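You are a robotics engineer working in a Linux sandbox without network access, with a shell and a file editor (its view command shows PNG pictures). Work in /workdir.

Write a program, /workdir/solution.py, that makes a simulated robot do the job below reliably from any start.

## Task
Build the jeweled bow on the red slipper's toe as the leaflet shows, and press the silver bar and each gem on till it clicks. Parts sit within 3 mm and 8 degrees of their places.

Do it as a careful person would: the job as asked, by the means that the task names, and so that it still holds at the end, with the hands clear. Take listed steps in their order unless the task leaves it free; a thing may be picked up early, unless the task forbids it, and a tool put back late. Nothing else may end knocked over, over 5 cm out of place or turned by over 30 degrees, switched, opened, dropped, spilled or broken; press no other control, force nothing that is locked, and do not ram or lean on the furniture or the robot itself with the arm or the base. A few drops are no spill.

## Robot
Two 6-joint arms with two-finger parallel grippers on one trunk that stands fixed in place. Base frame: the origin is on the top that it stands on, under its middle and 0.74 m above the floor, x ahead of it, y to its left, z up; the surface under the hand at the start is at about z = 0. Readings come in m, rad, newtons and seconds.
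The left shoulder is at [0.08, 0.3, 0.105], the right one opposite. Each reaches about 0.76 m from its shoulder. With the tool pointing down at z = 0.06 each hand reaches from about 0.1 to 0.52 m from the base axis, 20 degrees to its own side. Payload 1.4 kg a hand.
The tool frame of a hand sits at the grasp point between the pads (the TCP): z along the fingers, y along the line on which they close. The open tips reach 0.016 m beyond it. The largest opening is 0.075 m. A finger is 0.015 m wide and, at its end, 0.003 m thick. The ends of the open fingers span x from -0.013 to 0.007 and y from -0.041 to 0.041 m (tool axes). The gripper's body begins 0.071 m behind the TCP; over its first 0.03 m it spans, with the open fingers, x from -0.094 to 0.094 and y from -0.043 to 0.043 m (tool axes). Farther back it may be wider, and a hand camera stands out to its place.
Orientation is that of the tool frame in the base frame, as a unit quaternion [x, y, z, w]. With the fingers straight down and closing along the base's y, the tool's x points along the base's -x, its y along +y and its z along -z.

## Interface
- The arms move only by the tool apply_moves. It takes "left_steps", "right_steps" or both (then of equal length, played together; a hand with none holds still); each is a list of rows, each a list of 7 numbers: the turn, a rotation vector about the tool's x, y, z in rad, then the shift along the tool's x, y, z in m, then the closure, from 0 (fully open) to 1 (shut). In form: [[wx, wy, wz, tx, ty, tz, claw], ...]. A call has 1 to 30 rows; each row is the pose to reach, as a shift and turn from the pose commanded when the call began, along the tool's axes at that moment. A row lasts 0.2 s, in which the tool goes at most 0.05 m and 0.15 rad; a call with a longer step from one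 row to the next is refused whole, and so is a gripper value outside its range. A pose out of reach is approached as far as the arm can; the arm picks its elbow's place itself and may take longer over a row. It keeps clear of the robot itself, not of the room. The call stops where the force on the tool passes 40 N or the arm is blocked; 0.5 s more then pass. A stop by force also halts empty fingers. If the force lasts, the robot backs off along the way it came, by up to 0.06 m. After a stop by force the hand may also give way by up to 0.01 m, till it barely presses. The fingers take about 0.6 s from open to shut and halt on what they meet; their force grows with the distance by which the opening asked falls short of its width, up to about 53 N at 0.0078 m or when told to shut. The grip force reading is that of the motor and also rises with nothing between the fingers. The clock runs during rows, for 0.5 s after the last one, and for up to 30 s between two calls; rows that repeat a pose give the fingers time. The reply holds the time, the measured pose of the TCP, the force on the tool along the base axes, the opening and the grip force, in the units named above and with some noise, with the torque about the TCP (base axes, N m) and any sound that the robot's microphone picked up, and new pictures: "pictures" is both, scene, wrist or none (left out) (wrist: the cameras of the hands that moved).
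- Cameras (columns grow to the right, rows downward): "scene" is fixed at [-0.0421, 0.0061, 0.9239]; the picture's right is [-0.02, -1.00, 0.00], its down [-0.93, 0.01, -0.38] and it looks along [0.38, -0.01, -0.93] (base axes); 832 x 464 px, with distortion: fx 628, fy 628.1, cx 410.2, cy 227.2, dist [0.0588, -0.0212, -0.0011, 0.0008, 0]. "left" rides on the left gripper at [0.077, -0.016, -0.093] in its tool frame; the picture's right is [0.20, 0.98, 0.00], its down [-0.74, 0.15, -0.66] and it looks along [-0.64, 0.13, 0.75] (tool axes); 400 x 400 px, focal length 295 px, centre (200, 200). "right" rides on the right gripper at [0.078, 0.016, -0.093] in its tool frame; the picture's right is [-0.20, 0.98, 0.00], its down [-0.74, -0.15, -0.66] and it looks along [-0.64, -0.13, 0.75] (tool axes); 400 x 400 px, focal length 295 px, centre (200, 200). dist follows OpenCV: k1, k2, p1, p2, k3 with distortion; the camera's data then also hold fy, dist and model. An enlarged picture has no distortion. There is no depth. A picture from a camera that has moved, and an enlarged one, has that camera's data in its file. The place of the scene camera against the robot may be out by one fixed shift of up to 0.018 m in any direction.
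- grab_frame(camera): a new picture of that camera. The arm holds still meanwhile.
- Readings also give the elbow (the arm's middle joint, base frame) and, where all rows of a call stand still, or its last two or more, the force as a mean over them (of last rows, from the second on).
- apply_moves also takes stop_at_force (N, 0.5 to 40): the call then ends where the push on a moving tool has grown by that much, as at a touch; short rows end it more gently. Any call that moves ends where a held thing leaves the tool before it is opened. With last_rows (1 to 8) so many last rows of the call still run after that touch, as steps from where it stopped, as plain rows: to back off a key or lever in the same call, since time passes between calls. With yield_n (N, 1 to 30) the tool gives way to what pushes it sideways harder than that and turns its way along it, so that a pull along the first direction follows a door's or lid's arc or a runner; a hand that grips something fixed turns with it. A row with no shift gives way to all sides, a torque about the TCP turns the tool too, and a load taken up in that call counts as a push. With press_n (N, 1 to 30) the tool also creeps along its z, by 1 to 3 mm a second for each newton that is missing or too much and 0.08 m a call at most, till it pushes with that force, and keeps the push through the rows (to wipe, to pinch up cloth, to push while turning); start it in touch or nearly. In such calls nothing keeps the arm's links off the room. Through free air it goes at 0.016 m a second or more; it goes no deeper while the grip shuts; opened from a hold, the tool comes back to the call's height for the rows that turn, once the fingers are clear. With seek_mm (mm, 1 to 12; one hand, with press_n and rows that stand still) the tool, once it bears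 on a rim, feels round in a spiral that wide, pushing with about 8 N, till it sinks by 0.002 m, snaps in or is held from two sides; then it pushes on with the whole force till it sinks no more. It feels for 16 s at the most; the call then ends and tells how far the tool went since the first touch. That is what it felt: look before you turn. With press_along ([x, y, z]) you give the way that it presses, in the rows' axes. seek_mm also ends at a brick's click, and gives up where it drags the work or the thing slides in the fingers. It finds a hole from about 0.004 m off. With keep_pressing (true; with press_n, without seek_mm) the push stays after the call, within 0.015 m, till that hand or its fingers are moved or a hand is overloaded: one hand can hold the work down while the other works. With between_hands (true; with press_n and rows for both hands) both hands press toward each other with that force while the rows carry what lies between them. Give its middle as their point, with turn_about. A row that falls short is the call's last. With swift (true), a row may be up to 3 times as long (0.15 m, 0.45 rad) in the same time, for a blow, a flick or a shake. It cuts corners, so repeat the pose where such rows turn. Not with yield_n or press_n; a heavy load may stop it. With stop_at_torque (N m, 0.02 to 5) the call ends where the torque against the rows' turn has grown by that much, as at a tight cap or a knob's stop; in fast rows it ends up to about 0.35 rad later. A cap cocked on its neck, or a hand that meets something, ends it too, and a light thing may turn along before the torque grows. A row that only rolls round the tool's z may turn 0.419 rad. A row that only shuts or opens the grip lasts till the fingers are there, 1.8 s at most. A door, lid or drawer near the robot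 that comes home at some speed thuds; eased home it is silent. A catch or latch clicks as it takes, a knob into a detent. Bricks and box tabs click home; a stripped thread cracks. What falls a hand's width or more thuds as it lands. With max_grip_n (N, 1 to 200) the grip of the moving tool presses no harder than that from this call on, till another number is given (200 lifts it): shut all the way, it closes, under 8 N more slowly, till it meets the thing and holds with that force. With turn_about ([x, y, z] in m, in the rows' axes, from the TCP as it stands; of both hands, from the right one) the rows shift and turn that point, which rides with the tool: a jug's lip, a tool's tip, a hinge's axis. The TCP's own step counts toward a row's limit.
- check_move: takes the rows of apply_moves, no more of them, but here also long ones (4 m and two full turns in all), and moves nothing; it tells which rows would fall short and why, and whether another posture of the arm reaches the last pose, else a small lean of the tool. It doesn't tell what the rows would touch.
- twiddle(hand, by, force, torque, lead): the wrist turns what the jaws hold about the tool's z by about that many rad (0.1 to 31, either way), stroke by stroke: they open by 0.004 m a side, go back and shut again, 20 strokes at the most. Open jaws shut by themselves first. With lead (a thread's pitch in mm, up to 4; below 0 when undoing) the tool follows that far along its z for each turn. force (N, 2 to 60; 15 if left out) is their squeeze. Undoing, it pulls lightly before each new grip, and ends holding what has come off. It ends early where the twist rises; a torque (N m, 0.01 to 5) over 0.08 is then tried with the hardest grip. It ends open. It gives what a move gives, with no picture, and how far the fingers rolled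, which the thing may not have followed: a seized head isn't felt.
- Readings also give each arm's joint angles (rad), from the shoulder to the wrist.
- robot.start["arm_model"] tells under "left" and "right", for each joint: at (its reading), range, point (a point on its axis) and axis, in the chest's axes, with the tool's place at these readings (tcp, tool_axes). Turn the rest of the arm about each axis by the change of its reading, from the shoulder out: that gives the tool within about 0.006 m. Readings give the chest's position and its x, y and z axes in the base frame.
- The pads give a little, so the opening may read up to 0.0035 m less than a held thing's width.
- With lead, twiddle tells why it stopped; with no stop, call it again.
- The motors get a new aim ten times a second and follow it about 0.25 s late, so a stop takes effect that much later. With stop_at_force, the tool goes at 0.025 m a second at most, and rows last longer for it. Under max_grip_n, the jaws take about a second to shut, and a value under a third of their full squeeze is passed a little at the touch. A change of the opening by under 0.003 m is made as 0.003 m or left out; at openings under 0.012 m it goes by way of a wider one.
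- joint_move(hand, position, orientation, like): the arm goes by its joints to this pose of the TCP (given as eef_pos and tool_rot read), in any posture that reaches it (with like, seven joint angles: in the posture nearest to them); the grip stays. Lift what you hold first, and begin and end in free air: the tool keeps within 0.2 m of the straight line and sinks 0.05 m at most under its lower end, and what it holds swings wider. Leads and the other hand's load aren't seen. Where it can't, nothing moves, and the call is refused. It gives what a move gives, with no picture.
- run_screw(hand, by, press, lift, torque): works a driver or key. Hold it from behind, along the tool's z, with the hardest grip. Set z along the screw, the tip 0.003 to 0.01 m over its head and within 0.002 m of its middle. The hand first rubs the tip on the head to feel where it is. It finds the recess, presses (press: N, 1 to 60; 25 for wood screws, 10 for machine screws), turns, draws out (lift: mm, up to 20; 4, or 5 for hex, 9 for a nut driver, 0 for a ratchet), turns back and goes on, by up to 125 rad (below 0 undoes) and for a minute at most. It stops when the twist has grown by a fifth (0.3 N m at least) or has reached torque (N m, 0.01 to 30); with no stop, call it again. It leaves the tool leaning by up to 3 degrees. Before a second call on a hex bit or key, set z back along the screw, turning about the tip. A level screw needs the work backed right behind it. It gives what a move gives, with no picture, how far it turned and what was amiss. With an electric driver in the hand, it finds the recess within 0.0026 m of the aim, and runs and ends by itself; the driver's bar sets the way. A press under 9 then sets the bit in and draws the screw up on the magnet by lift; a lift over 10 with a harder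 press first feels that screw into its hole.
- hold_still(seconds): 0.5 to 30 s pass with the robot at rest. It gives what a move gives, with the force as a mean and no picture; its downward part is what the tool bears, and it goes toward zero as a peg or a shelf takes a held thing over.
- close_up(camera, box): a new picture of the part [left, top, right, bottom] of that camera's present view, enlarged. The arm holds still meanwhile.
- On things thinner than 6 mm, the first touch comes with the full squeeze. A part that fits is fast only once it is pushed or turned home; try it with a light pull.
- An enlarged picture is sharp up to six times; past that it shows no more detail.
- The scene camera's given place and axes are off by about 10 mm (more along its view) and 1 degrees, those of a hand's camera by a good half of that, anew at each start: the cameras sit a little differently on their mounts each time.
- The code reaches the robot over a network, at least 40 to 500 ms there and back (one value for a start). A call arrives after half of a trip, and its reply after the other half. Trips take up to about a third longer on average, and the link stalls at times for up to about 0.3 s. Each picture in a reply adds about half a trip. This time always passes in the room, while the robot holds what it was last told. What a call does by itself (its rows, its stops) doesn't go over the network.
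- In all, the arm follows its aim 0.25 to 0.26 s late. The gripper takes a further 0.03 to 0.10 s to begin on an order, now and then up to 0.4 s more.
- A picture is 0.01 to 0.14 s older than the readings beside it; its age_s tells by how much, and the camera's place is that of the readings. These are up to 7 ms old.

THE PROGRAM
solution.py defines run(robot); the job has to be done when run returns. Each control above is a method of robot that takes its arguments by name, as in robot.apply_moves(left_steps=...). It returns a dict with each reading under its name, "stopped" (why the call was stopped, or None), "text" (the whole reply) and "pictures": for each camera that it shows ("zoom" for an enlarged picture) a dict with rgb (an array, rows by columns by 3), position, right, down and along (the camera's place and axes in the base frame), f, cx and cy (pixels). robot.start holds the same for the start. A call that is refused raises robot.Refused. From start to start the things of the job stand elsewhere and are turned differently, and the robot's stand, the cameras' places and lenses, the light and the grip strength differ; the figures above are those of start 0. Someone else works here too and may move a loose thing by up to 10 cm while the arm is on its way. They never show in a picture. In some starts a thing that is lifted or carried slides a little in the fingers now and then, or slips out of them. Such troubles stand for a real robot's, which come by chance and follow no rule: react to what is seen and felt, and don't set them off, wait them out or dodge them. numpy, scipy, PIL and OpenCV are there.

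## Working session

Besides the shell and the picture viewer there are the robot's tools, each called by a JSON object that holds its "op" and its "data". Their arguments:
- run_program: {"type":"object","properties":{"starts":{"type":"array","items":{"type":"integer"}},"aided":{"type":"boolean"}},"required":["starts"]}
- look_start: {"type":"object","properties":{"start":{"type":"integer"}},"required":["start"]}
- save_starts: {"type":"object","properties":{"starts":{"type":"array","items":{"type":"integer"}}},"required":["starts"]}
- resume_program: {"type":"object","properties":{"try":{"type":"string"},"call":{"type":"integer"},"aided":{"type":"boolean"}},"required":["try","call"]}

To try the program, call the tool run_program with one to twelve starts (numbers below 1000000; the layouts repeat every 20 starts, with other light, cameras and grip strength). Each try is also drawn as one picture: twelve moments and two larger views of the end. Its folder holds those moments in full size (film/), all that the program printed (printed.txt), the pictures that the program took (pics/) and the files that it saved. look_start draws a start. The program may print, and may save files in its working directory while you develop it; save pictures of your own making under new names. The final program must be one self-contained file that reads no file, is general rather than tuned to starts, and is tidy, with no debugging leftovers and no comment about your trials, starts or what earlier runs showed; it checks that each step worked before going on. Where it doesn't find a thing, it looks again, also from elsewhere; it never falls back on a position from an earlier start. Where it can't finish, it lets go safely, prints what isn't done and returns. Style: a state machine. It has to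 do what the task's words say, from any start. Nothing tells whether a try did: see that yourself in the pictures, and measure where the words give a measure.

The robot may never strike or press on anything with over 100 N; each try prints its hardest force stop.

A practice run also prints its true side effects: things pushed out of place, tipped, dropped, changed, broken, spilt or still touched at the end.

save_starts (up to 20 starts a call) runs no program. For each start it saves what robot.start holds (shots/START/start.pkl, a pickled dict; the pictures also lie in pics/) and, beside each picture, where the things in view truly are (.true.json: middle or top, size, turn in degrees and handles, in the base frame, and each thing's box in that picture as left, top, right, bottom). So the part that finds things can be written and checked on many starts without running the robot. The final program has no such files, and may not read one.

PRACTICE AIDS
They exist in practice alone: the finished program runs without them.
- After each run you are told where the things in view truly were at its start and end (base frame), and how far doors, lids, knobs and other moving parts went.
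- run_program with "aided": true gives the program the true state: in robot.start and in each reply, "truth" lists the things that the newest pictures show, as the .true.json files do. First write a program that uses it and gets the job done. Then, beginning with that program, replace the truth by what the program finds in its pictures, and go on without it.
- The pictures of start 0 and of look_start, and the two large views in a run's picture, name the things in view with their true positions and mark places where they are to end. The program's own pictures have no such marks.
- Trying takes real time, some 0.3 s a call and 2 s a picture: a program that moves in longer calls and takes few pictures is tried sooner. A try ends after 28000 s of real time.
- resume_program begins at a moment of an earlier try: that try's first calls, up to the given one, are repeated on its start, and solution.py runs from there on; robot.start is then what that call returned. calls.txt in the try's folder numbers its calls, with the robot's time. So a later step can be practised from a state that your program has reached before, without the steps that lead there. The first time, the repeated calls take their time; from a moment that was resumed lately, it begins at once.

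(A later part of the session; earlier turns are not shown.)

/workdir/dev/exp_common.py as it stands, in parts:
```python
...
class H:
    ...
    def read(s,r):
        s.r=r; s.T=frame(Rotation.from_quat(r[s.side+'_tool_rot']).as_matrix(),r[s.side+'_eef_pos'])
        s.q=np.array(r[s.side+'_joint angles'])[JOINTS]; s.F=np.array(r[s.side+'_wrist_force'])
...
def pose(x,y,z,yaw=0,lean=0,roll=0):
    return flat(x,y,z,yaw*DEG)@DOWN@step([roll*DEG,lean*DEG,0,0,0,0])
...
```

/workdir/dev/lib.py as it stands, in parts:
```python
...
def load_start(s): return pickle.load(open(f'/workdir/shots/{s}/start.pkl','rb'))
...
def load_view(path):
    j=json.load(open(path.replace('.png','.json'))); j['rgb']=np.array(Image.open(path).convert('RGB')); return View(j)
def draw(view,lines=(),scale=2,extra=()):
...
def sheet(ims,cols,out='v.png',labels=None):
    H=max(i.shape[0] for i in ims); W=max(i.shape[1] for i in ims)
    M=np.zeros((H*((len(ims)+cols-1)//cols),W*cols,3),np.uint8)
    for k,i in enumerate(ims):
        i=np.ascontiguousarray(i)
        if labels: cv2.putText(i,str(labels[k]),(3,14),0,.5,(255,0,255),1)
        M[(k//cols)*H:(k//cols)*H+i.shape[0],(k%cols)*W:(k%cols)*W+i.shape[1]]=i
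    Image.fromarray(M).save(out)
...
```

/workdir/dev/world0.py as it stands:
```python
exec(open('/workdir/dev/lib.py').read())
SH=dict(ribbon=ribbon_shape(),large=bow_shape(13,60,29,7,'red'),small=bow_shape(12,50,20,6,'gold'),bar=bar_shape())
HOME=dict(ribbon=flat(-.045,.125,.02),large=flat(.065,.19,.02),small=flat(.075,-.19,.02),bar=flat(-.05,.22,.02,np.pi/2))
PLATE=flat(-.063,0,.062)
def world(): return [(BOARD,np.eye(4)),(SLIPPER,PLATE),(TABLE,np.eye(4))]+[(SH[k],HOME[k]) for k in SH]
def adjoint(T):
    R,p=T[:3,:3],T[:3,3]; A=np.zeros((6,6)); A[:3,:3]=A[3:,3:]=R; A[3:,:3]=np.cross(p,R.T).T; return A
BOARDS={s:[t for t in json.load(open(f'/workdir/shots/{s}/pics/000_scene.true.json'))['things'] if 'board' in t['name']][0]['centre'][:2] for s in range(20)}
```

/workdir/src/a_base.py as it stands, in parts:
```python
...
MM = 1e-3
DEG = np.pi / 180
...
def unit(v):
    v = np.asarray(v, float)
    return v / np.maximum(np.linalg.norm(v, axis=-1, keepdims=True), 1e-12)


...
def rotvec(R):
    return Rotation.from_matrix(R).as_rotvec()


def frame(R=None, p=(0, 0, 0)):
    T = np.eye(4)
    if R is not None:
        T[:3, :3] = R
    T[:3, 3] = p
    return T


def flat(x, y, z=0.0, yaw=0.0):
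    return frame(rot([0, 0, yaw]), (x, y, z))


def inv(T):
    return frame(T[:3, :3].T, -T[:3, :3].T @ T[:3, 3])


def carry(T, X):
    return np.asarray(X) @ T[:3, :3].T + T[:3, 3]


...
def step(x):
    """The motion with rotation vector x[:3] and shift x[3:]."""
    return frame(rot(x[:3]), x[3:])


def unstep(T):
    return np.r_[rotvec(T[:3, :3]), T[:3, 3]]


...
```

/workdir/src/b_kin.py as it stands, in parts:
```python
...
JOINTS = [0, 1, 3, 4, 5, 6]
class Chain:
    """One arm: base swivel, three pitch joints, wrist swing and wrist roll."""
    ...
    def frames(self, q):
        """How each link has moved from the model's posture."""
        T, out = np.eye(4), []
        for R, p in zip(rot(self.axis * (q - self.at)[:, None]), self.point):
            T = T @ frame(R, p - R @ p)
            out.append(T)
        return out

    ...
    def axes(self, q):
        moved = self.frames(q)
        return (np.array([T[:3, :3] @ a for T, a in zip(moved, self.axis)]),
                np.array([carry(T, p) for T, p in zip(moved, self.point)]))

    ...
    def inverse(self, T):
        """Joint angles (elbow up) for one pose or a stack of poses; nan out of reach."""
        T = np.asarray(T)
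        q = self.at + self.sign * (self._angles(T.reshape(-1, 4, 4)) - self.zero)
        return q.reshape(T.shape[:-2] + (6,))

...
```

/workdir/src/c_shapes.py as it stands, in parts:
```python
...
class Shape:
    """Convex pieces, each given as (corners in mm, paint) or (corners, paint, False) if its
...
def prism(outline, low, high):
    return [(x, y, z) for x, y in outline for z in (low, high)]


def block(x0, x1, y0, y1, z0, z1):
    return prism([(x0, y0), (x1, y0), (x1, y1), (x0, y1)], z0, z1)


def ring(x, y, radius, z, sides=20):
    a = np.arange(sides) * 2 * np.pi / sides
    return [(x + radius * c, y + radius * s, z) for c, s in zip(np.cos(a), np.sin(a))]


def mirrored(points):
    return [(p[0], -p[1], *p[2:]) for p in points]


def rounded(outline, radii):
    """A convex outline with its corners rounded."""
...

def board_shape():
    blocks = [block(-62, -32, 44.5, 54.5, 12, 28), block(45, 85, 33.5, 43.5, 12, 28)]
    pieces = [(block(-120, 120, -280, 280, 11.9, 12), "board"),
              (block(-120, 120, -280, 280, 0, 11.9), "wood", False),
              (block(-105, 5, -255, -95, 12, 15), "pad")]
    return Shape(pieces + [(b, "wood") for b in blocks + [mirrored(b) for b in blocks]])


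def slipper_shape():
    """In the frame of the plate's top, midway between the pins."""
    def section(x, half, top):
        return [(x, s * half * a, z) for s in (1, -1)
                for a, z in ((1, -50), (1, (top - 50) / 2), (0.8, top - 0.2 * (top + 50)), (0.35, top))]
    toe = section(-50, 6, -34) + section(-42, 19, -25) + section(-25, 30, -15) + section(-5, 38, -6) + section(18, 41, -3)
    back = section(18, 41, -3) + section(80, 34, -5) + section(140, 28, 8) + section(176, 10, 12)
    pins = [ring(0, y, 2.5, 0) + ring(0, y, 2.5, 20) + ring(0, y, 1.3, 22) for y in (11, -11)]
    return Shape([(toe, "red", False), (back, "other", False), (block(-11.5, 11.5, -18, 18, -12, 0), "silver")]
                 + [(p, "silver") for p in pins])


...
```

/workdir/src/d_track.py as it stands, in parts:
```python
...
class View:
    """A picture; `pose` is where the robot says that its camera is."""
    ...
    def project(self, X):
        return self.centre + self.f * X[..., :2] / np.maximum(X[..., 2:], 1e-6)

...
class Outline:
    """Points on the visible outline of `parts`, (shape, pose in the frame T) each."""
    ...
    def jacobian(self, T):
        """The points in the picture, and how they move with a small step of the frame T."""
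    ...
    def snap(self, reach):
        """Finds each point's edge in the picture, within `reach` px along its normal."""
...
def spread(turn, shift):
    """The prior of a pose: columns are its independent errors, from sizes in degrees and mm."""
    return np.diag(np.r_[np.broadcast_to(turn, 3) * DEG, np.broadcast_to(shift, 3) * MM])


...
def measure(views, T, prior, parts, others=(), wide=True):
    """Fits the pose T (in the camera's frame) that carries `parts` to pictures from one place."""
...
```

View /workdir/v.png

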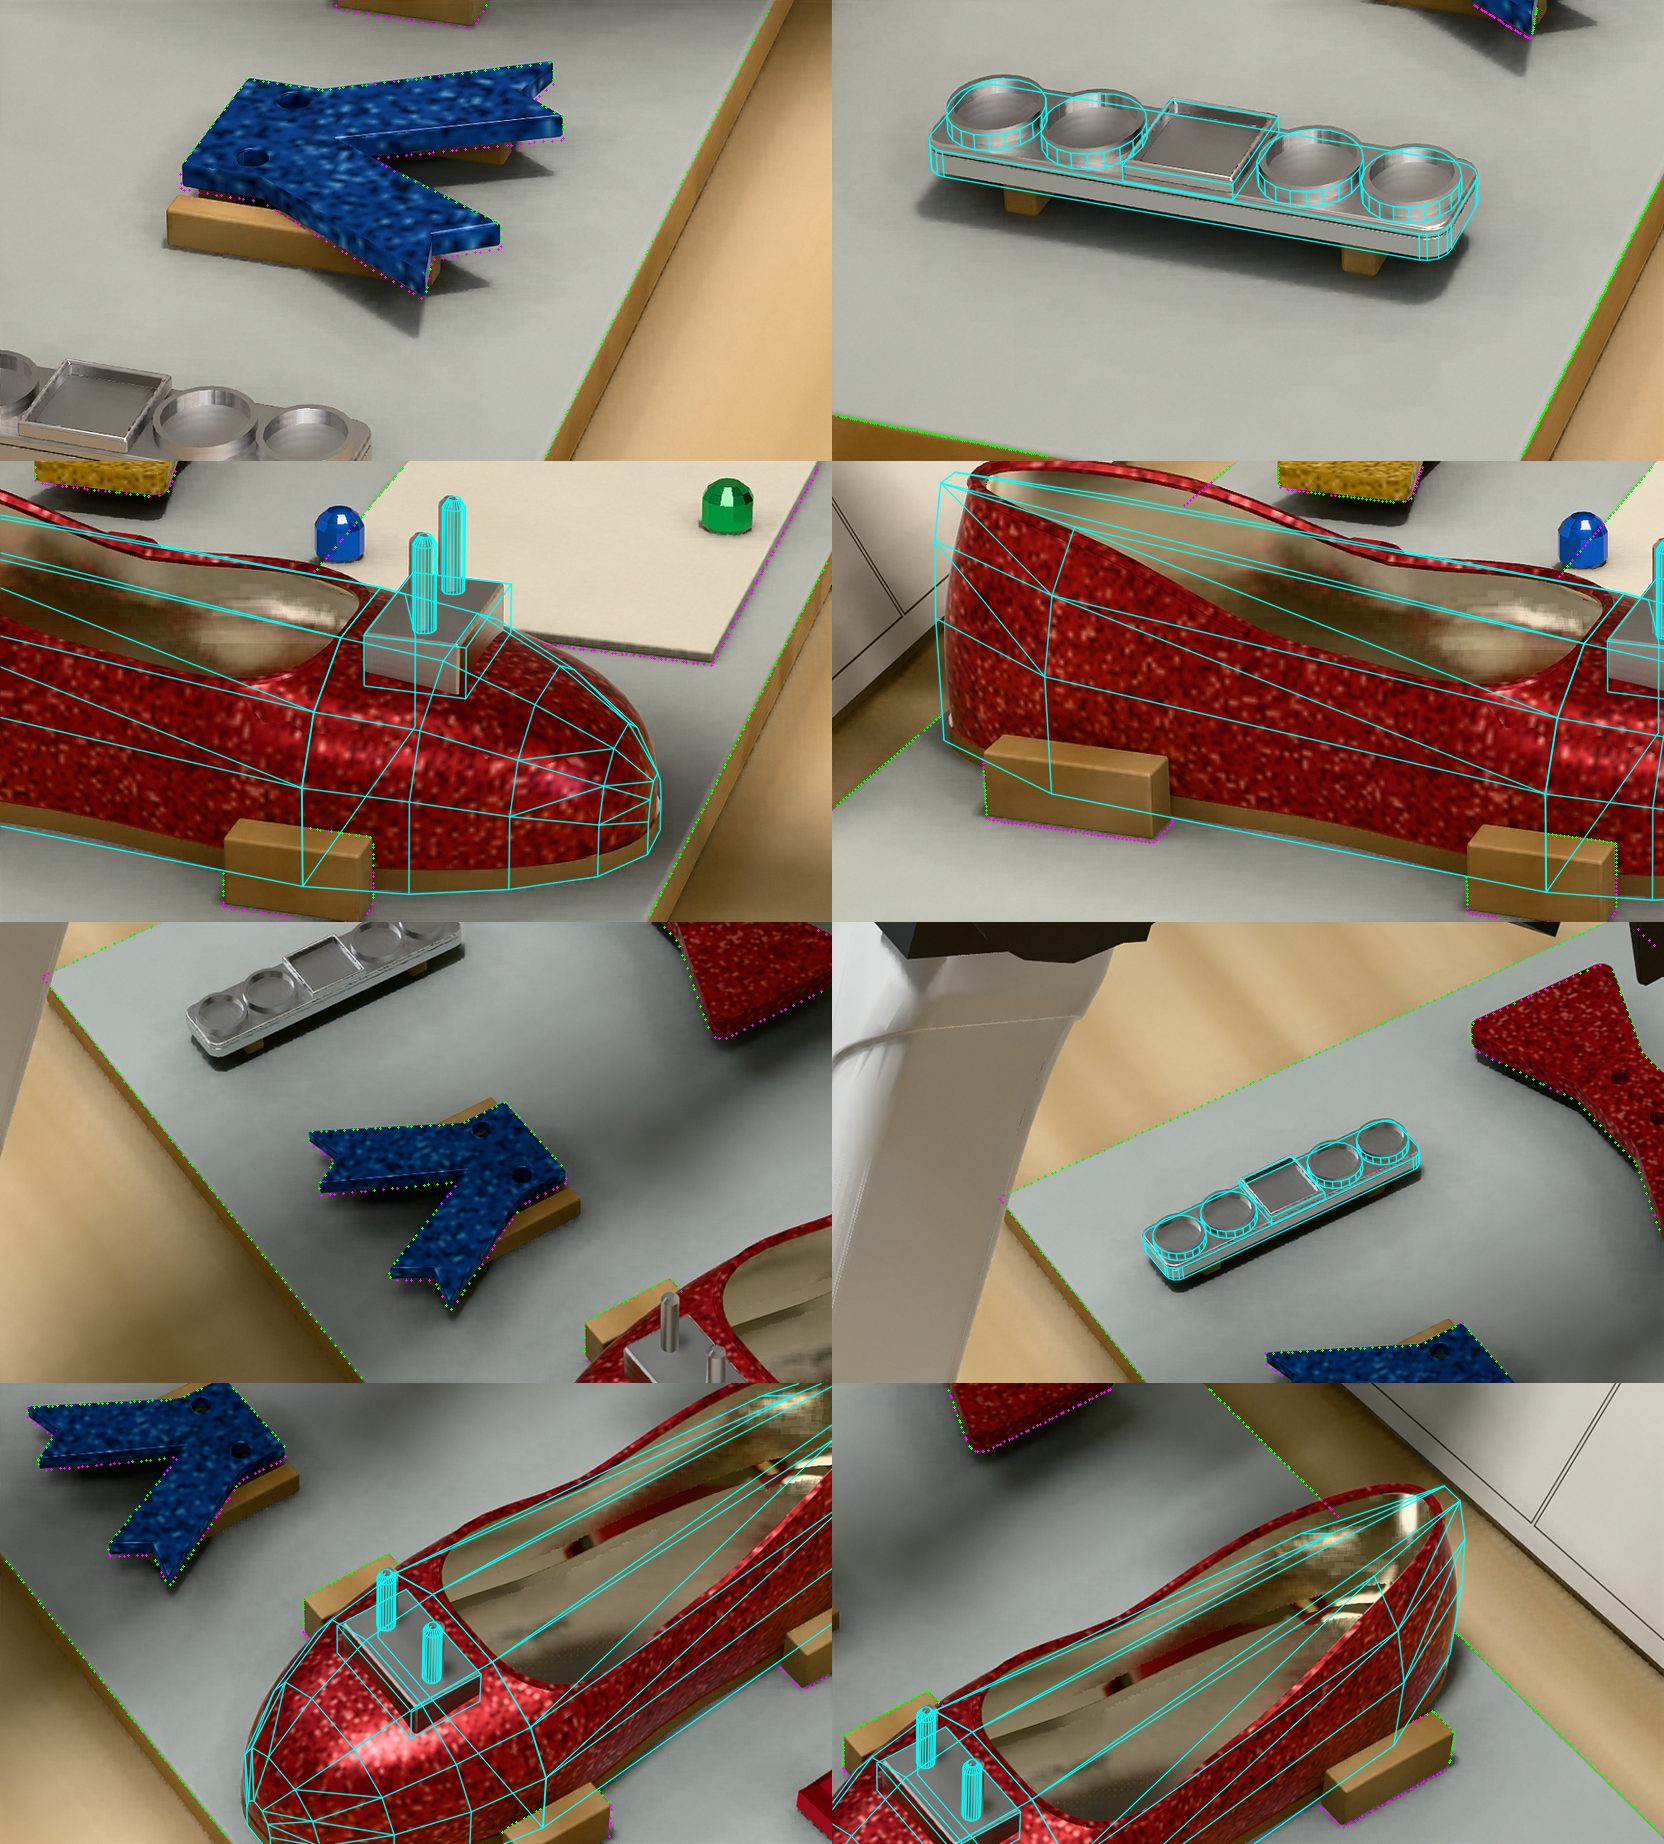

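```bash
cd /workdir; cat > dev/geo.py <<'E'
exec(open('/workdir/dev/world0.py').read())
from scipy.spatial import cKDTree
P0=dict(top=12.3,pad0=-105,pad1=5,pady0=-255,pady1=-95,padz=15.3,b0=-62,b1=-32,by0=44.5,by1=54.5,bz=28,c0=45,c1=85,cy0=33.5,cy1=43.5,
 plx=-62.5,plh=11,ply=18,plz=62.5,pinr=2.5,pinh=22,pinc=2,pint=1.3,pinx=0,
 rz=20.5,rt=4.5,r0=12,r1=17,r2=-4,r3=-44,r4=40,r5=-41,r6=27,r7=-52,r8=20,r9=-12,
 lz=20.5,lt=6.5,lw=13,lk=17,ll=60,lW=29,lr=4, sz=20.5,st=5.5,sw=12,sk=17,sl=50,sW=20,sr=4,
 Bz=20.5,Bt=5,Bh=8,Bw=10,Bl=46,Br=4,Bs=9.7,Bg=19.3,Bb=37,Bgr=8.7,Bbr=8.2,hx=120,hy=280)
def build(P):
    class p: pass
    p.__dict__
    p=type('p',(),P)
    blocks=[block(p.b0,p.b1,p.by0,p.by1,p.top,p.bz),block(p.c0,p.c1,p.cy0,p.cy1,p.top,p.bz)]
    board=Shape([(block(-p.hx,p.hx,-p.hy,p.hy,p.top-.1,p.top),'board'),(block(-p.hx,p.hx,-p.hy,p.hy,0,p.top-.1),'wood',False),(block(p.pad0,p.pad1,p.pady0,p.pady1,p.top,p.padz),'pad')]+[(b,'wood') for b in blocks+[mirrored(b) for b in blocks]])
    pins=[ring(p.pinx,y,p.pinr,0)+ring(p.pinx,y,p.pinr,p.pinh-p.pinc)+ring(p.pinx,y,p.pint,p.pinh) for y in (11,-11)]
    sl=Shape([(SLIPPER.corners[0]*1e3,'red',False),(SLIPPER.corners[1]*1e3,'other',False),(block(-p.plh,p.plh,-p.ply,p.ply,-12,0),'silver')]+[(q,'silver') for q in pins])
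    halves=[prism(o,0,p.rt) for o in ([(p.r2,0),(p.r2,p.r1),(p.r3,p.r4),(p.r5,p.r6),(p.r9,2)],[(p.r2,0),(p.r2,5),(p.r5,p.r6),(p.r7,p.r8),(p.r9,0)])]
    rib=Shape([(q,'blue') for q in [block(p.r2,p.r0,-p.r1,p.r1,0,p.rt)]+halves+[mirrored(h) for h in halves]])
    def bow(w,k,l,W,r,t,paint):
        wing=prism(rounded([(w,k),(W,l),(-W,l),(-w,k)],[0,r,r,0]),0,t)
        return Shape([(block(-w,w,-k,k,0,t),paint),(wing,paint),(mirrored(wing),paint)])
    base=prism(rounded([(p.Bw,p.Bl),(-p.Bw,p.Bl),(-p.Bw,-p.Bl),(p.Bw,-p.Bl)],[p.Br]*4),0,p.Bt)
    pc=[base,block(-p.Bs,p.Bs,-p.Bs,p.Bs,p.Bt,p.Bh)]
    for y,r in ((p.Bg,p.Bgr),(p.Bb,p.Bbr)): pc+=[ring(0,s*y,r,p.Bt)+ring(0,s*y,r,p.Bh) for s in (1,-1)]
    return [(board,np.eye(4)),(sl,flat(p.plx*MM,0,p.plz*MM)),(TABLE,np.eye(4)),(rib,flat(-.045,.125,p.rz*MM)),(bow(p.lw,p.lk,p.ll,p.lW,p.lr,p.lt,'red'),flat(.065,.19,p.lz*MM)),
      (bow(p.sw,p.sk,p.sl,p.sW,p.sr,p.st,'gold'),flat(.075,-.19,p.sz*MM)),(Shape([(q,'silver') for q in pc]),flat(-.05,.22,p.Bz*MM,np.pi/2))]
def solve(groups,P,names,build,iters=3,reach=5,sig=1.0,posesig=.02):
    """groups: list of [views,T]"""
    for it in range(iters):
        W=build(P); Ws=[build({**P,k:P[k]+0.1}) for k in names]
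        A=[];b=[];n=len(names); meta=[]
        for g,(vs,T) in enumerate(groups):
            for v in vs:
                L=Outline(v,T,W,[],count=300)
                if len(L.X)<5: continue
                L.snap(reach); u,J=L.jacobian(T); miss=np.sum(L.n*(L.edge-u),1)
                M=np.zeros((len(u),n+6*len(groups)+3)); M[:,n+6*g:n+6*g+6]=np.einsum('pk,pkx->px',L.n,J)*1e-3
                M[:,-3:-1]=L.n; M[:,-1]=(L.inner>=PAINT['red'])*1.0
                # derivative of the outline by moving matching corners
                for k,Wk in enumerate(Ws):
                    for pi,((s0,T0),(s1,T1)) in enumerate(zip(W,Wk)):
                        m=L.part==pi
                        if not m.any() or (s0.ends.shape==s1.ends.shape and np.allclose(s0.ends,s1.ends,atol=1e-9) and np.allclose(T0,T1,atol=1e-9)): continue
                        E0=carry(T0,s0.ends); X=L.X[m]; d=E0[:,1]-E0[:,0]
                        t=np.einsum('pek,ek->pe',X[:,None]-E0[None,:,0],d)/np.sum(d*d,1); t=np.clip(t,0,1)
                        dist=np.linalg.norm(E0[None,:,0]+t[...,None]*d[None]-X[:,None],axis=2); e=dist.argmin(1)
                        # same edge in the changed shape: nearest with like direction
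                        E1=carry(T1,s1.ends); d1=E1[:,1]-E1[:,0]
                        t1=np.einsum('pek,ek->pe',X[:,None]-E1[None,:,0],d1)/np.sum(d1*d1,1)
                        Q=E1[None,:,0]+np.clip(t1,-.1,1.1)[...,None]*d1[None]
                        cost=np.linalg.norm(Q-X[:,None],axis=2)+0.02*(1-np.abs(unit(d)[e]@unit(d1).T))+0.002*np.linalg.norm(s0.faces[e].sum(1)[:,None]-s1.faces.sum(1)[None],axis=2)+1.0*(s0.owner[e][:,None]!=s1.owner[None])
                        X1=Q[np.arange(len(X)),cost.argmin(1)]
                        M[m,k]=np.sum(L.n[m]*(v.project(carry(T,X1))-u[m]),1)/0.1
                A.append(M[L.found]); b.append(miss[L.found])
        A=np.vstack(A); b=np.concatenate(b); x=np.zeros(A.shape[1])
        pr=np.r_[np.full(n,1/sig**2),np.full(6*len(groups),1/(posesig*1e3)**2),[1e4,1e4,1]]
        for s in (2,1.2,.8,.6,.6):
            w=1/(1+((b-A@x)/s)**2)**2/4
            H=A.T@(A*w[:,None])+np.diag(pr); x=np.linalg.solve(H,A.T@(w*b))
        sd=np.sqrt(np.diag(np.linalg.inv(H)))
        for k,nm in enumerate(names): P[nm]+=x[k]
        for g in range(len(groups)): groups[g][1]=groups[g][1]@step(x[n+6*g:n+6*g+6]*1e-3)
        print('it',it,'n',len(b),'med',np.median(np.abs(b-A@x)),'bias',x[-3:])
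    print(', '.join('%s=%.2f(%.2f)'%(k,P[k],sd[i]) for i,k in enumerate(names)))
    return P
if __name__=='__main__':
    CAL=pickle.load(open('dev/cal2.pkl','rb')); G=[]
    for s in (6,0,12,7):
        G.append([[load_view(f) for f in sorted(glob.glob(f'runs/005_start{s}/pics/*_zoom.png'))][1:],CAL[s]])
    G[1][0]+=[load_view(f) for f in sorted(glob.glob(f'runs/003_start0/pics/*_zoom.png'))][:4]
    P=dict(P0); P['top']=12.0
    for k in ('padz','bz','plz','rz','lz','sz','Bz'): P[k]-=.3
    P=solve(G,P,[k for k in P if k not in('top','hx','hy')],build,iters=4)
    pickle.dump((P,[g[1] for g in G]),open('dev/geo.pkl','wb'))
E
time python3 dev/geo.py
```

```text
it 0 n 15113 med 0.18367815006476676 bias [-0.    -0.    -0.453]
it 1 n 15139 med 0.1755402690340797 bias [-0.    -0.    -0.533]
it 2 n 15147 med 0.17650627608944228 bias [-0.     -0.     -0.5529]
it 3 n 15139 med 0.1761220333551843 bias [-0.     -0.     -0.5858]
pad0=-104.01(0.04), pad1=4.70(0.05), pady0=-254.91(0.06), pady1=-95.46(0.04), padz=15.32(0.07), b0=-61.67(0.08), b1=-32.29(0.06), by0=44.91(0.06), by1=54.46(0.04), bz=28.61(0.08), c0=45.77(0.10), c1=84.82(0.09), cy0=33.76(0.07), cy1=43.47(0.04), plx=-62.09(0.05), plh=10.76(0.05), ply=17.99(0.06), plz=62.30(0.09), pinr=2.47(0.03), pinh=22.06(0.26), pinc=1.48(0.28), pint=1.18(0.37), pinx=0.03(0.06), rz=20.81(0.07), rt=4.79(0.10), r0=11.76(0.08), r1=17.01(0.10), r2=-3.97(0.18), r3=-43.89(0.12), r4=39.90(0.13), r5=-41.19(0.17), r6=26.98(0.18), r7=-51.93(0.16), r8=20.09(0.10), r9=-13.22(0.27), lz=20.66(0.06), lt=7.17(0.12), lw=13.13(0.09), lk=17.01(0.20), ll=60.20(0.09), lW=29.10(0.14), lr=4.10(0.16), sz=20.46(0.09), st=6.37(0.19), sw=12.14(0.08), sk=16.97(0.31), sl=50.28(0.09), sW=20.15(0.13), sr=4.13(0.20), Bz=20.60(0.05), Bt=5.45(0.09), Bh=7.73(0.13), Bw=9.85(0.04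), Bl=46.08(0.06), Br=3.95(0.20), Bs=9.12(0.11), Bg=19.53(0.34), Bb=37.37(0.24), Bgr=8.54(0.19), Bbr=8.11(0.22)
real	0m47.926s
user	1m10.425s
sys	0m0.839s
```

```bash
cd /workdir; sed -i "s/p.top-.1/p.top-p.mat/g" dev/geo.py; cat > dev/geo2.py <<'E'
exec(open('/workdir/dev/geo.py').read().split("if __name__")[0])
P,Ts=pickle.load(open('dev/geo.pkl','rb')); G=[]
for s,T in zip((6,0,12,7),Ts):
    G.append([[load_view(f) for f in sorted(glob.glob(f'runs/005_start{s}/pics/*_zoom.png'))][1:],T])
fixed=dict(rz=20,lz=20,sz=20,lt=7,st=6,rt=5,lw=13,lk=17,ll=60,lW=29,lr=4,sw=12,sk=17,sl=50,sW=20,sr=4,r0=12,r1=17,r2=-4,r3=-44,r4=40,r5=-41,r6=27,r7=-52,r8=20,Bz=20)
P.update(fixed); P['mat']=.8
P=solve(G,P,[k for k in P if k not in fixed],build,iters=4)
pickle.dump((P,[g[1] for g in G]),open('dev/geo2.pkl','wb'))
E
python3 dev/geo2.py
```

```text
it 0 n 13947 med 0.1799971039488848 bias [-0.     -0.     -0.1884]
it 1 n 13974 med 0.17940357692292513 bias [-0.     -0.     -0.1986]
it 2 n 13968 med 0.17807773320412867 bias [-0.     -0.     -0.2033]
it 3 n 13966 med 0.17700053601037752 bias [-0.     -0.     -0.1968]
top=11.50(0.06), pad0=-103.86(0.05), pad1=4.71(0.05), pady0=-254.72(0.07), pady1=-95.36(0.04), padz=14.80(0.08), b0=-61.60(0.08), b1=-32.15(0.07), by0=44.87(0.06), by1=54.43(0.04), bz=27.91(0.08), c0=45.67(0.10), c1=84.80(0.09), cy0=33.72(0.07), cy1=43.44(0.04), plx=-61.89(0.06), plh=10.78(0.05), ply=18.01(0.06), plz=61.55(0.09), pinr=2.47(0.03), pinh=22.11(0.31), pinc=1.41(0.33), pint=1.12(0.40), pinx=-0.01(0.06), r9=-12.01(0.29), Bt=5.36(0.07), Bh=7.50(0.14), Bw=9.92(0.03), Bl=45.91(0.07), Br=3.92(0.20), Bs=9.35(0.16), Bg=18.98(0.35), Bb=37.17(0.24), Bgr=8.68(0.21), Bbr=8.43(0.23), hx=119.75(0.04), hy=279.77(0.05), mat=0.35(0.11)
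```

```bash
cd /workdir; python3 - <<'E'
import re
s=open('src/c_shapes.py').read()
a=s.index('def board_shape'); b=s.index('def slipper_shape')
s=s[:a]+'''def board_shape():
    blocks = [block(-61.8, -32.2, 44.8, 54.4, 12, 27.9), block(45.5, 84.8, 33.7, 43.4, 12, 27.9)]
    pieces = [(block(-119.75, 119.75, -279.75, 279.75, 11.2, 11.6), "board"),
              (block(-119.75, 119.75, -279.75, 279.75, 0, 11.2), "wood", False),
              (block(-104.7, 4.7, -254.7, -95.3, 14.7, 14.9), "pad"),
              (block(-104.5, 4.5, -254.5, -95.5, 11.6, 14.7), "board", False)]
    return Shape(pieces + [(b, "wood") for b in blocks + [mirrored(b) for b in blocks]])


'''+s[b:]
a=s.index('    toe = section'); b=s.index('TABLE = ')
s=s[:a]+'''    toe = (section(-51, 6, -35) + section(-43, 19, -26) + section(-26, 30, -16) + section(-6, 38, -8)
           + section(18, 41, -4))
    waist = section(18, 41, -4) + section(50, 37, -7) + section(100, 33, -6)
    heel = section(100, 33, -6) + section(145, 27, 11) + section(174, 10, 15)
    pins = [ring(0, y, 2.5, 0) + ring(0, y, 2.5, 20.5) + ring(0, y, 1.2, 22) for y in (11, -11)]
    return Shape([(toe, "red", False), (waist, "other", False), (heel, "other", False),
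                  (block(-10.8, 10.8, -18, 18, -14, -0.3), "silver")] + [(p, "silver") for p in pins])


'''+s[b:]
open('src/c_shapes.py','w').write(s)
E
sed -i 's/PLATE=flat(-.063,0,.062)/PLATE=flat(-.062,0,.062)/' dev/world0.py
cat > dev/t3.py <<'E'
exec(open('/workdir/dev/world0.py').read())
OUT={}
def fingers_crude():
    f=[(7,37.5,16),(1,37.5,16),(7,41,16),(1,41,16),(10,37.5,-70),(-60,37.5,-60),(10,65,-70),(-60,60,-60)]
    return Shape([(f,'other',False),(mirrored(f),'other',False)])
FC=fingers_crude()
ims=[]
for s in (0,9):
    log=pickle.load(open(f'runs/006_start{s}/log.pkl','rb')); B=flat(*BOARDS[s]); rows=[]
    for e in log:
        if e['tag']!='pic': continue
        side=e['side']; v=View(e['r']['pictures'][side]); r=e['r']
        tool=frame(Rotation.from_quat(r[side+'_tool_rot']).as_matrix(),r[side+'_eef_pos'])
        T=inv(v.pose)@B; pr=adjoint(inv(T))@spread(3,7)
        W=world()
        f=measure([v],T,pr,W[:6],[(FC,inv(v.pose)@tool)])
        cam=B@inv(f.T); err=unstep(inv(v.pose)@cam)
        A=adjoint(inv(f.T)); I=A.T@f.information@A; sd=np.sqrt(np.diag(np.linalg.inv(I+1e-3*np.eye(6))))
        if len(rows)<14: print(s,side,'%.2f'%f.share,f.points,'rot',rotvec(cam[:3,:3]@v.pose[:3,:3].T)/DEG,'mm',(cam[:3,3]-v.pose[:3,3])*1e3,'sd %.2f %.2f'%(sd[:3].max()/DEG,sd[3:].max()*1e3))
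        rows.append(dict(side=side,read=v.pose,cam=cam,I=I,share=f.share,q=np.array(r[side+'_joint angles'])[JOINTS],tool=tool,cmd=e['cmd']))
        if s==9 and len(ims)<8: ims.append(draw(v,f.outlines,1))
    OUT[s]=rows; print([round(r['share'],2) for r in rows])
pickle.dump(OUT,open('dev/camposes.pkl','wb')); sheet(ims,4)
E
python3 dev/t3.py | sed 's/np.float64//g'
```

```text
0 left 1.00 249 rot [ 0.8268  0.8915 -0.8333] mm [-2.1158  5.6901 -6.093 ] sd 0.23 1.11
0 left 0.88 221 rot [ 1.674   0.6904 -0.655 ] mm [ -0.7376  -0.012  -11.1415] sd 0.16 0.74
0 left 0.96 241 rot [ 1.6433  0.6739 -0.5949] mm [-0.593   6.5066 -8.1396] sd 0.13 0.64
0 left 0.93 233 rot [ 1.651   0.1856 -0.8091] mm [ 4.2809  1.2245 -4.4845] sd 0.15 0.72
0 left 0.96 240 rot [ 1.4997  0.1061 -0.784 ] mm [ 5.525  5.297 -5.481] sd 0.12 0.53
0 left 1.00 249 rot [ 0.9006  0.7088 -1.1066] mm [ 1.189   4.2582 -4.2966] sd 0.20 0.87
0 left 0.96 239 rot [ 1.7276  0.1041 -0.6403] mm [ 5.5387  4.5352 -5.0663] sd 0.16 0.65
0 left 0.96 240 rot [ 2.3589 -0.0464 -0.8165] mm [  0.4454   5.407  -12.7398] sd 0.09 0.46
0 left 0.93 232 rot [ 0.2365  0.1308 -1.1245] mm [ 0.3902  6.8024 -7.2802] sd 0.28 1.31
0 left 0.96 241 rot [ 0.697   0.1739 -0.8924] mm [ 2.0376  6.2755 -6.0786] sd 0.23 1.12
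0 left 0.94 235 rot [ 1.7142  0.3159 -0.4168] mm [ 4.8805  2.6512 -4.8425] sd 0.14 0.73
0 left 0.92 229 rot [ 2.0437 -0.0693 -0.8278] mm [ 4.1616  7.5504 -8.0086] sd 0.09 0.44
0 left 0.95 237 rot [ 2.0715  0.1316 -1.0318] mm [ 2.3466  6.7135 -7.7468] sd 0.11 0.56
0 left 0.90 226 rot [ 2.2786 -0.551  -0.5482] mm [ 7.6443  0.7897 -5.1941] sd 0.08 0.45
[(1.0), (0.88), (0.96), (0.93), (0.96), (1.0), (0.96), (0.96), (0.93), (0.96), (0.94), (0.92), (0.95), (0.9), (1.0), (1.0), (0.95), (0.92), (0.96), (0.92), (0.92), (0.92), (0.93), (0.96), (0.94), (0.96), (0.9), (0.94), (0.91), (0.98), (0.96), (1.0), (0.92), (0.9), (0.93), (0.98), (0.92), (0.88), (0.92), (0.84), (0.96), (0.95), (0.9), (0.92), (0.96), (0.94), (0.93), (0.91), (0.98), (0.93), (0.92), (0.97), (0.91), (0.98), (0.96)]
9 left 0.99 248 rot [-2.5121  0.9863 -2.5137] mm [-3.0235  3.9668  1.1305] sd 0.20 0.95
9 left 0.95 237 rot [ 0.5873  1.0396 -1.9051] mm [4.9549 5.323  0.1613] sd 0.11 0.49
9 left 1.00 249 rot [-2.5347  0.7749 -2.443 ] mm [-2.255   3.305   0.2686] sd 0.20 0.82
9 left 0.93 232 rot [-1.4453  1.4411 -1.9139] mm [-3.1064  0.8694  0.9004] sd 0.11 0.61
9 left 0.89 222 rot [-1.0568  1.4881 -1.9411] mm [1.4804 5.396  2.2974] sd 0.11 0.61
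9 left 0.84 209 rot [ 0.0557  1.135  -1.8725] mm [5.1636 5.3075 0.8016] sd 0.11 0.57
9 left 0.94 235 rot [-1.4785  0.6738 -2.3594] mm [ 5.0966  2.3611 -3.3124] sd 0.11 0.56
9 left 0.86 214 rot [-0.6677  1.4136 -2.0608] mm [5.9573 4.908  0.3488] sd 0.11 0.63
9 left 0.86 215 rot [-0.2636  1.0349 -2.2337] mm [4.4862 3.1147 0.4039] sd 0.10 0.59
9 left 0.95 238 rot [ 0.5985  1.0646 -1.9947] mm [5.0988 5.4634 0.5178] sd 0.13 0.57
9 left 0.98 244 rot [-0.682   0.9268 -2.0979] mm [ 0.7224  2.2714 -0.5217] sd 0.18 0.89
9 left 0.83 208 rot [-1.2742  0.9024 -2.0634] mm [ 6.1312 -0.6557 -5.5804] sd 0.10 0.48
9 left 0.82 204 rot [-0.0232  1.2451 -1.9823] mm [1.9644 6.5186 0.9224] sd 0.11 0.50
9 left 0.80 201 rot [-0.3799  1.4783 -1.8467] mm [6.1756 4.6108 0.4681] sd 0.11 0.50
[(0.99), (0.95), (1.0), (0.93), (0.89), (0.84), (0.94), (0.86), (0.86), (0.95), (0.98), (0.83), (0.82), (0.8), (0.92), (0.91), (0.82), (0.92), (0.93), (0.86), (0.89), (0.95), (0.89), (0.89), (0.98), (0.95), (0.89), (0.9), (0.93), (0.93), (0.78), (0.89), (0.9), (0.85), (0.68), (0.81), (0.86), (0.91), (0.88), (0.9)]
```

View /workdir/v.png

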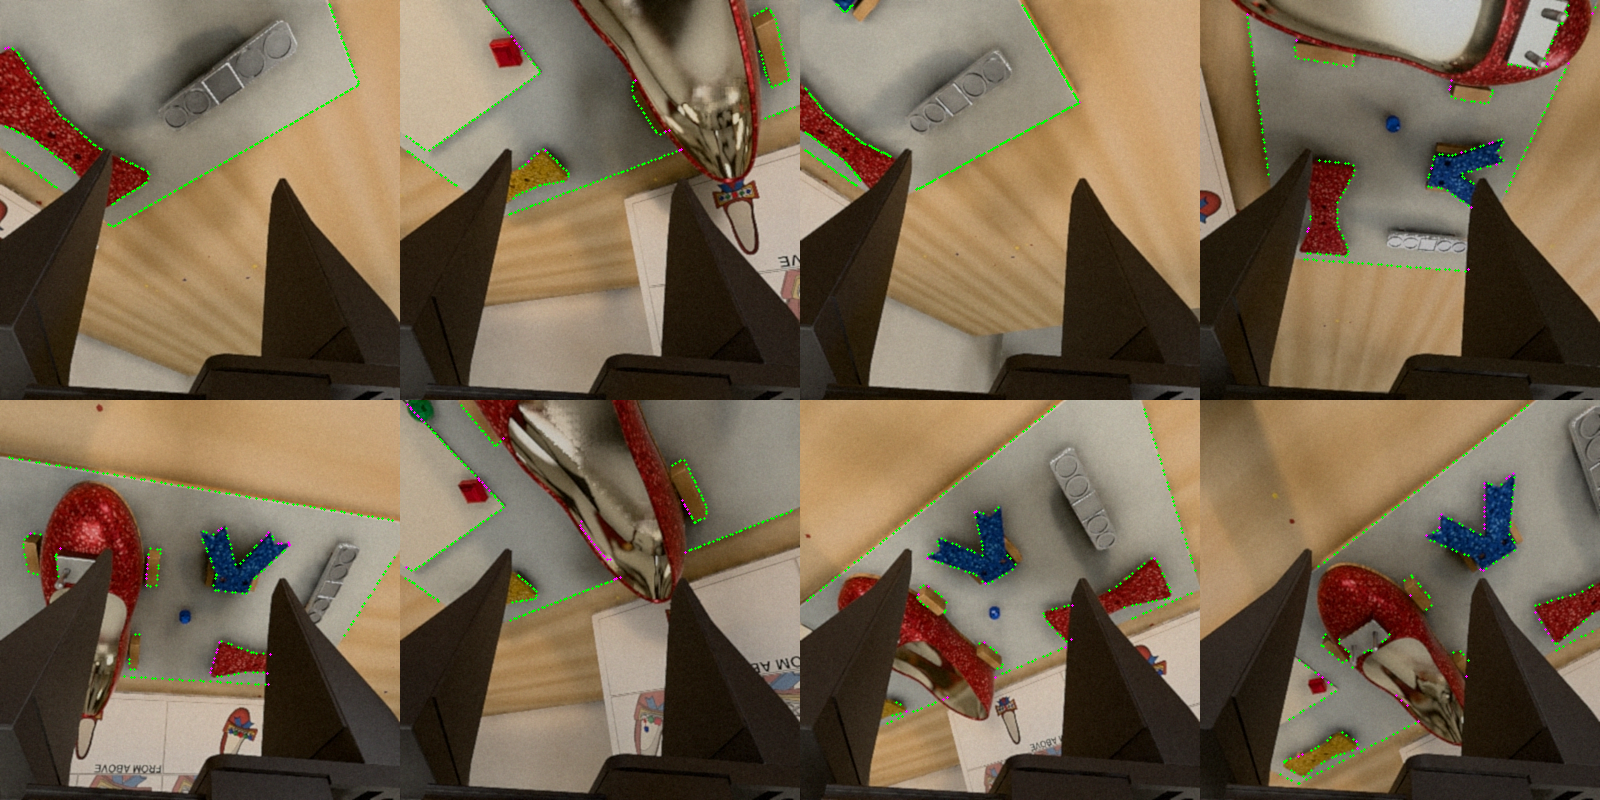

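```bash
cd /workdir; cat > dev/t4.py <<'E'
exec(open('/workdir/dev/world0.py').read())
OUT=pickle.load(open('dev/camposes.pkl','rb'))
def torques(c,q):
    a,p=c.axes(q); fr=c.frames(q); tool=fr[-1]@c.home
    ms=[(1.5,(p[1]+p[2])/2,1),(1.0,(p[2]+p[3])/2,2),(.5,(p[3]+p[4])/2,3),(.4,p[5],4),(.7,carry(tool,[-.04,0,-.09]),5)]
    return np.array([sum(m*a[j]@np.cross(x-p[j],[0,0,-9.8]) for m,x,l in ms if l>=j) for j in range(6)])
def design(c,r,prev,terms):
    q=c.inverse(r['tool']); cam=r['read']; R=cam[:3,:3]
    J=c.jacobian(q,cam[:3,3]); J=np.vstack([R.T@J[:3],R.T@J[3:]])
    cols=[];sig=[];nm=[]
    def add(M,s,n): cols.append(M); sig.extend(np.broadcast_to(s,M.shape[1])); nm.extend([n+str(i) for i in range(M.shape[1])])
    add(np.eye(6),[.02]*3+[.005]*3,'cam'); add(J,.03,'off')
    tau=torques(c,q)
    if 'flex' in terms: add(J*tau,[1e-9,.005,.005,.02,.02,.02],'flex')
    if 'gain' in terms: add(J*(q-c.at),.02,'gain')
    if 'sin' in terms: add(J*np.sin(q),.02,'sin'); add(J*np.cos(q),.02,'cos')
    if 'play' in terms: add(J*np.sign(q-prev),.005,'play')
    if 'gplay' in terms: add(J*np.tanh(tau/.03),.005,'gplay')
    if 'base' in terms: add(adjoint(inv(cam)),[.005]*3+[.003]*3,'base')
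    if 'link' in terms:
        for k,F in enumerate(c.frames(q)[:-1]): add(adjoint(inv(cam)@F@frame(None,c.point[k])),[.004]*3+[.001]*3,'L%d_'%k)
    return np.hstack(cols),np.array(sig),nm,tau
def fit(s,side,terms,show=False):
    c=Chain(load_start(s),side); rows=[r for r in OUT[s] if r['side']==side]; prev=c.at; D=[]
    for r in rows:
        A,sig,nm,tau=design(c,r,prev,terms); prev=c.inverse(r['tool'])
        e=unstep(inv(r['read'])@r['cam']); C=np.linalg.inv(r['I']+1e-2*np.eye(6))+np.diag([.001]*3+[.0003]*3)**2
        D.append((A,e,np.linalg.inv(C),r))
    H=np.diag(1/sig**2)+sum(A.T@W@A for A,e,W,r in D); g=sum(A.T@W@e for A,e,W,r in D); x=np.linalg.solve(H,g)
    loo=[]
    for A,e,W,r in D:
        xl=np.linalg.solve(H-A.T@W@A,g-A.T@W@e); d=e-A@xl
        tc=adjoint(inv(r['tool'])@r['read'])@d
        loo.append(np.r_[d@W@d,tc])
    loo=np.array(loo)
    print(s,side,terms,'chi2 med %.1f mean %.1f'%(np.median(loo[:,0]),loo[:,0].mean()),'tool rms deg',loo[:,1:4].std(0)/DEG,'mm',loo[:,4:].std(0)*1e3)
    if show:
        sd=np.sqrt(np.diag(np.linalg.inv(H))); print('   ',' '.join('%s=%.1f(%.1f)'%(n,v*1e3,d*1e3) for n,v,d in zip(nm,x,sd) if d>1e-7))
if __name__=='__main__':
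  np.set_printoptions(precision=2)
  for s,side in ((0,'left'),(9,'left'),(0,'right')):
    for terms in ([],['flex'],['flex','gain'],['flex','sin'],['flex','play'],['flex','gplay'],['flex','base'],['flex','link'],['flex','gain','play','gplay','base']):
        fit(s,side,terms,len(terms)==5 or terms==['flex'])
E
python3 dev/t4.py
```

```text
0 left [] chi2 med 46.9 mean 63.0 tool rms deg [0.36 0.31 0.18] mm [1.16 1.42 0.97]
0 left ['flex'] chi2 med 43.2 mean 57.2 tool rms deg [0.35 0.26 0.17] mm [1.08 1.38 1.01]
    cam0=-1.7(0.4) cam1=-16.4(10.1) cam2=24.6(11.6) cam3=5.6(1.9) cam4=-3.6(0.4) cam5=6.1(0.4) off0=-3.2(0.3) off1=12.9(1.0) off2=-36.7(8.5) off3=18.9(2.0) off4=17.8(0.4) off5=9.3(15.3) flex1=0.2(0.1) flex2=3.8(1.5) flex3=16.2(1.7) flex4=9.8(3.0) flex5=13.4(19.5)
0 left ['flex', 'gain'] chi2 med 44.1 mean 46.9 tool rms deg [0.34 0.25 0.23] mm [0.81 1.03 1.  ]
0 left ['flex', 'sin'] chi2 med 48.7 mean 48.6 tool rms deg [0.35 0.25 0.24] mm [0.83 1.03 1.01]
0 left ['flex', 'play'] chi2 med 34.9 mean 43.1 tool rms deg [0.33 0.25 0.13] mm [0.85 0.97 1.12]
0 left ['flex', 'gplay'] chi2 med 44.9 mean 56.5 tool rms deg [0.35 0.25 0.17] mm [1.09 1.37 1.  ]
0 left ['flex', 'base'] chi2 med 13.3 mean 15.1 tool rms deg [0.18 0.12 0.18] mm [0.64 0.82 0.4 ]
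0 left ['flex', 'link'] chi2 med 35.7 mean 48.2 tool rms deg [0.29 0.23 0.18] mm [1.11 1.32 0.85]
0 left ['flex', 'gain', 'play', 'gplay', 'base'] chi2 med 3.7 mean 5.2 tool rms deg [0.16 0.1  0.09] mm [0.45 0.52 0.38]
    cam0=-2.4(0.5) cam1=1.0(10.1) cam2=2.7(11.6) cam3=2.9(1.9) cam4=-2.7(0.4) cam5=4.9(0.5) off0=-5.9(4.5) off1=4.6(12.0) off2=19.8(11.7) off3=12.1(4.8) off4=8.3(0.8) off5=-14.4(15.4) flex1=0.7(1.2) flex2=-1.5(1.9) flex3=9.8(2.7) flex4=3.7(15.0) flex5=2.7(19.9) gain0=1.8(0.9) gain1=-0.0(9.9) gain2=-1.8(1.4) gain3=-3.8(4.6) gain4=-4.3(10.0) gain5=0.5(0.4) play0=-2.6(0.2) play1=-0.6(0.2) play2=-0.2(0.3) play3=-0.4(0.2) play4=-1.0(0.2) play5=-1.1(0.3) gplay0=0.0(5.0) gplay1=0.1(4.9) gplay2=0.6(4.9) gplay3=1.6(0.4) gplay4=0.5(0.6) gplay5=5.5(2.5) base0=0.9(1.0) base1=-19.9(1.2) base2=-5.4(4.4) base3=6.7(1.3) base4=-0.3(0.4) base5=-2.6(1.2)
9 left [] chi2 med 85.8 mean 121.1 tool rms deg [0.45 0.45 0.18] mm [1.69 2.16 1.33]
9 left ['flex'] chi2 med 71.1 mean 113.5 tool rms deg [0.49 0.38 0.18] mm [1.56 2.16 1.21]
    cam0=-0.9(0.4) cam1=-3.3(10.1) cam2=14.0(11.6) cam3=2.1(1.9) cam4=-1.1(0.4) cam5=3.3(0.4) off0=-2.9(0.4) off1=21.0(0.9) off2=-48.5(7.3) off3=29.9(2.1) off4=-14.5(0.4) off5=-26.9(15.3) flex1=-0.6(0.1) flex2=4.7(1.3) flex3=14.5(1.8) flex4=-3.1(3.1) flex5=1.3(19.6)
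9 left ['flex', 'gain'] chi2 med 44.3 mean 69.6 tool rms deg [0.46 0.39 0.34] mm [0.86 1.15 1.09]
9 left ['flex', 'sin'] chi2 med 62.1 mean 72.0 tool rms deg [0.45 0.39 0.35] mm [0.88 1.16 1.11]
9 left ['flex', 'play'] chi2 med 60.5 mean 82.9 tool rms deg [0.48 0.37 0.23] mm [1.09 1.55 1.11]
9 left ['flex', 'gplay'] chi2 med 69.1 mean 116.5 tool rms deg [0.5  0.38 0.18] mm [1.55 2.19 1.2 ]
9 left ['flex', 'base'] chi2 med 13.3 mean 15.9 tool rms deg [0.22 0.15 0.18] mm [0.77 0.9  0.6 ]
9 left ['flex', 'link'] chi2 med 85.7 mean 119.8 tool rms deg [0.5  0.39 0.18] mm [1.58 2.25 1.15]
9 left ['flex', 'gain', 'play', 'gplay', 'base'] chi2 med 4.7 mean 5.8 tool rms deg [0.21 0.13 0.12] mm [0.45 0.62 0.54]
    cam0=1.1(0.5) cam1=-0.7(10.1) cam2=10.9(11.6) cam3=1.7(1.9) cam4=-0.7(0.5) cam5=1.8(0.5) off0=-9.1(4.4) off1=1.4(13.5) off2=10.3(12.5) off3=26.8(6.3) off4=-13.0(0.5) off5=-32.6(15.4) flex1=2.2(1.4) flex2=-2.8(2.0) flex3=18.1(3.5) flex4=7.5(14.7) flex5=0.3(19.9) gain0=-0.1(0.7) gain1=-12.3(11.9) gain2=0.6(1.2) gain3=5.9(5.0) gain4=-9.9(9.7) gain5=0.6(0.4) play0=-2.9(0.2) play1=-0.8(0.3) play2=-0.1(0.2) play3=-0.7(0.2) play4=-1.1(0.2) play5=-1.2(0.3) gplay0=0.0(5.0) gplay1=0.0(4.9) gplay2=0.3(4.9) gplay3=1.0(0.4) gplay4=0.1(0.6) gplay5=0.6(2.8) base0=-1.7(0.4) base1=-21.5(0.9) base2=-5.1(4.4) base3=6.3(1.3) base4=-0.3(0.3) base5=-2.4(1.5)
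0 right [] chi2 med 111.6 mean 128.1 tool rms deg [0.44 0.25 0.19] mm [2.7  2.46 1.68]
0 right ['flex'] chi2 med 87.3 mean 111.8 tool rms deg [0.36 0.28 0.17] mm [2.76 2.27 0.74]
    cam0=-0.8(0.7) cam1=-0.9(10.1) cam2=-2.0(11.6) cam3=1.6(1.9) cam4=-5.7(0.6) cam5=-3.9(0.6) off0=29.2(0.6) off1=-51.8(2.3) off2=100.9(11.9) off3=-53.2(3.4) off4=23.0(0.7) off5=25.5(15.4) flex1=2.5(0.2) flex2=-12.5(2.1) flex3=22.8(2.9) flex4=18.4(5.1) flex5=8.0(19.8)
0 right ['flex', 'gain'] chi2 med 79.3 mean 109.9 tool rms deg [0.31 0.33 0.3 ] mm [2.65 1.98 0.86]
0 right ['flex', 'sin'] chi2 med 86.8 mean 110.7 tool rms deg [0.31 0.33 0.33] mm [2.61 2.07 0.7 ]
0 right ['flex', 'play'] chi2 med 91.7 mean 110.1 tool rms deg [0.33 0.28 0.11] mm [2.69 2.39 0.78]
0 right ['flex', 'gplay'] chi2 med 76.3 mean 114.6 tool rms deg [0.33 0.29 0.18] mm [2.76 2.31 0.73]
0 right ['flex', 'base'] chi2 med 11.1 mean 16.2 tool rms deg [0.15 0.12 0.18] mm [0.78 0.78 0.44]
0 right ['flex', 'link'] chi2 med 69.2 mean 98.1 tool rms deg [0.25 0.14 0.17] mm [2.57 2.56 0.62]
0 right ['flex', 'gain', 'play', 'gplay', 'base'] chi2 med 3.4 mean 4.3 tool rms deg [0.1  0.1  0.07] mm [0.24 0.48 0.45]
    cam0=4.0(1.0) cam1=3.8(10.1) cam2=0.4(11.6) cam3=2.0(1.9) cam4=-4.7(0.8) cam5=-3.6(0.8) off0=13.8(4.7) off1=-6.9(14.8) off2=-7.9(15.3) off3=-37.7(7.9) off4=24.5(1.3) off5=5.2(15.4) flex1=0.9(1.6) flex2=-0.8(2.6) flex3=7.4(5.5) flex4=-0.8(16.9) flex5=-0.5(19.9) gain0=-0.6(1.7) gain1=-3.0(12.1) gain2=1.2(3.5) gain3=2.9(8.0) gain4=4.3(11.9) gain5=-0.6(0.7) play0=-2.5(0.3) play1=-0.2(0.4) play2=-0.1(0.4) play3=-0.4(0.6) play4=-0.8(0.6) play5=-1.0(0.5) gplay0=0.0(5.0) gplay1=-0.2(4.9) gplay2=-0.2(4.9) gplay3=0.4(0.9) gplay4=2.7(1.2) gplay5=-1.1(3.3) base0=0.1(1.6) base1=-4.2(1.9) base2=-7.2(4.4) base3=-9.6(1.4) base4=2.2(0.6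) base5=-2.4(2.0)
```

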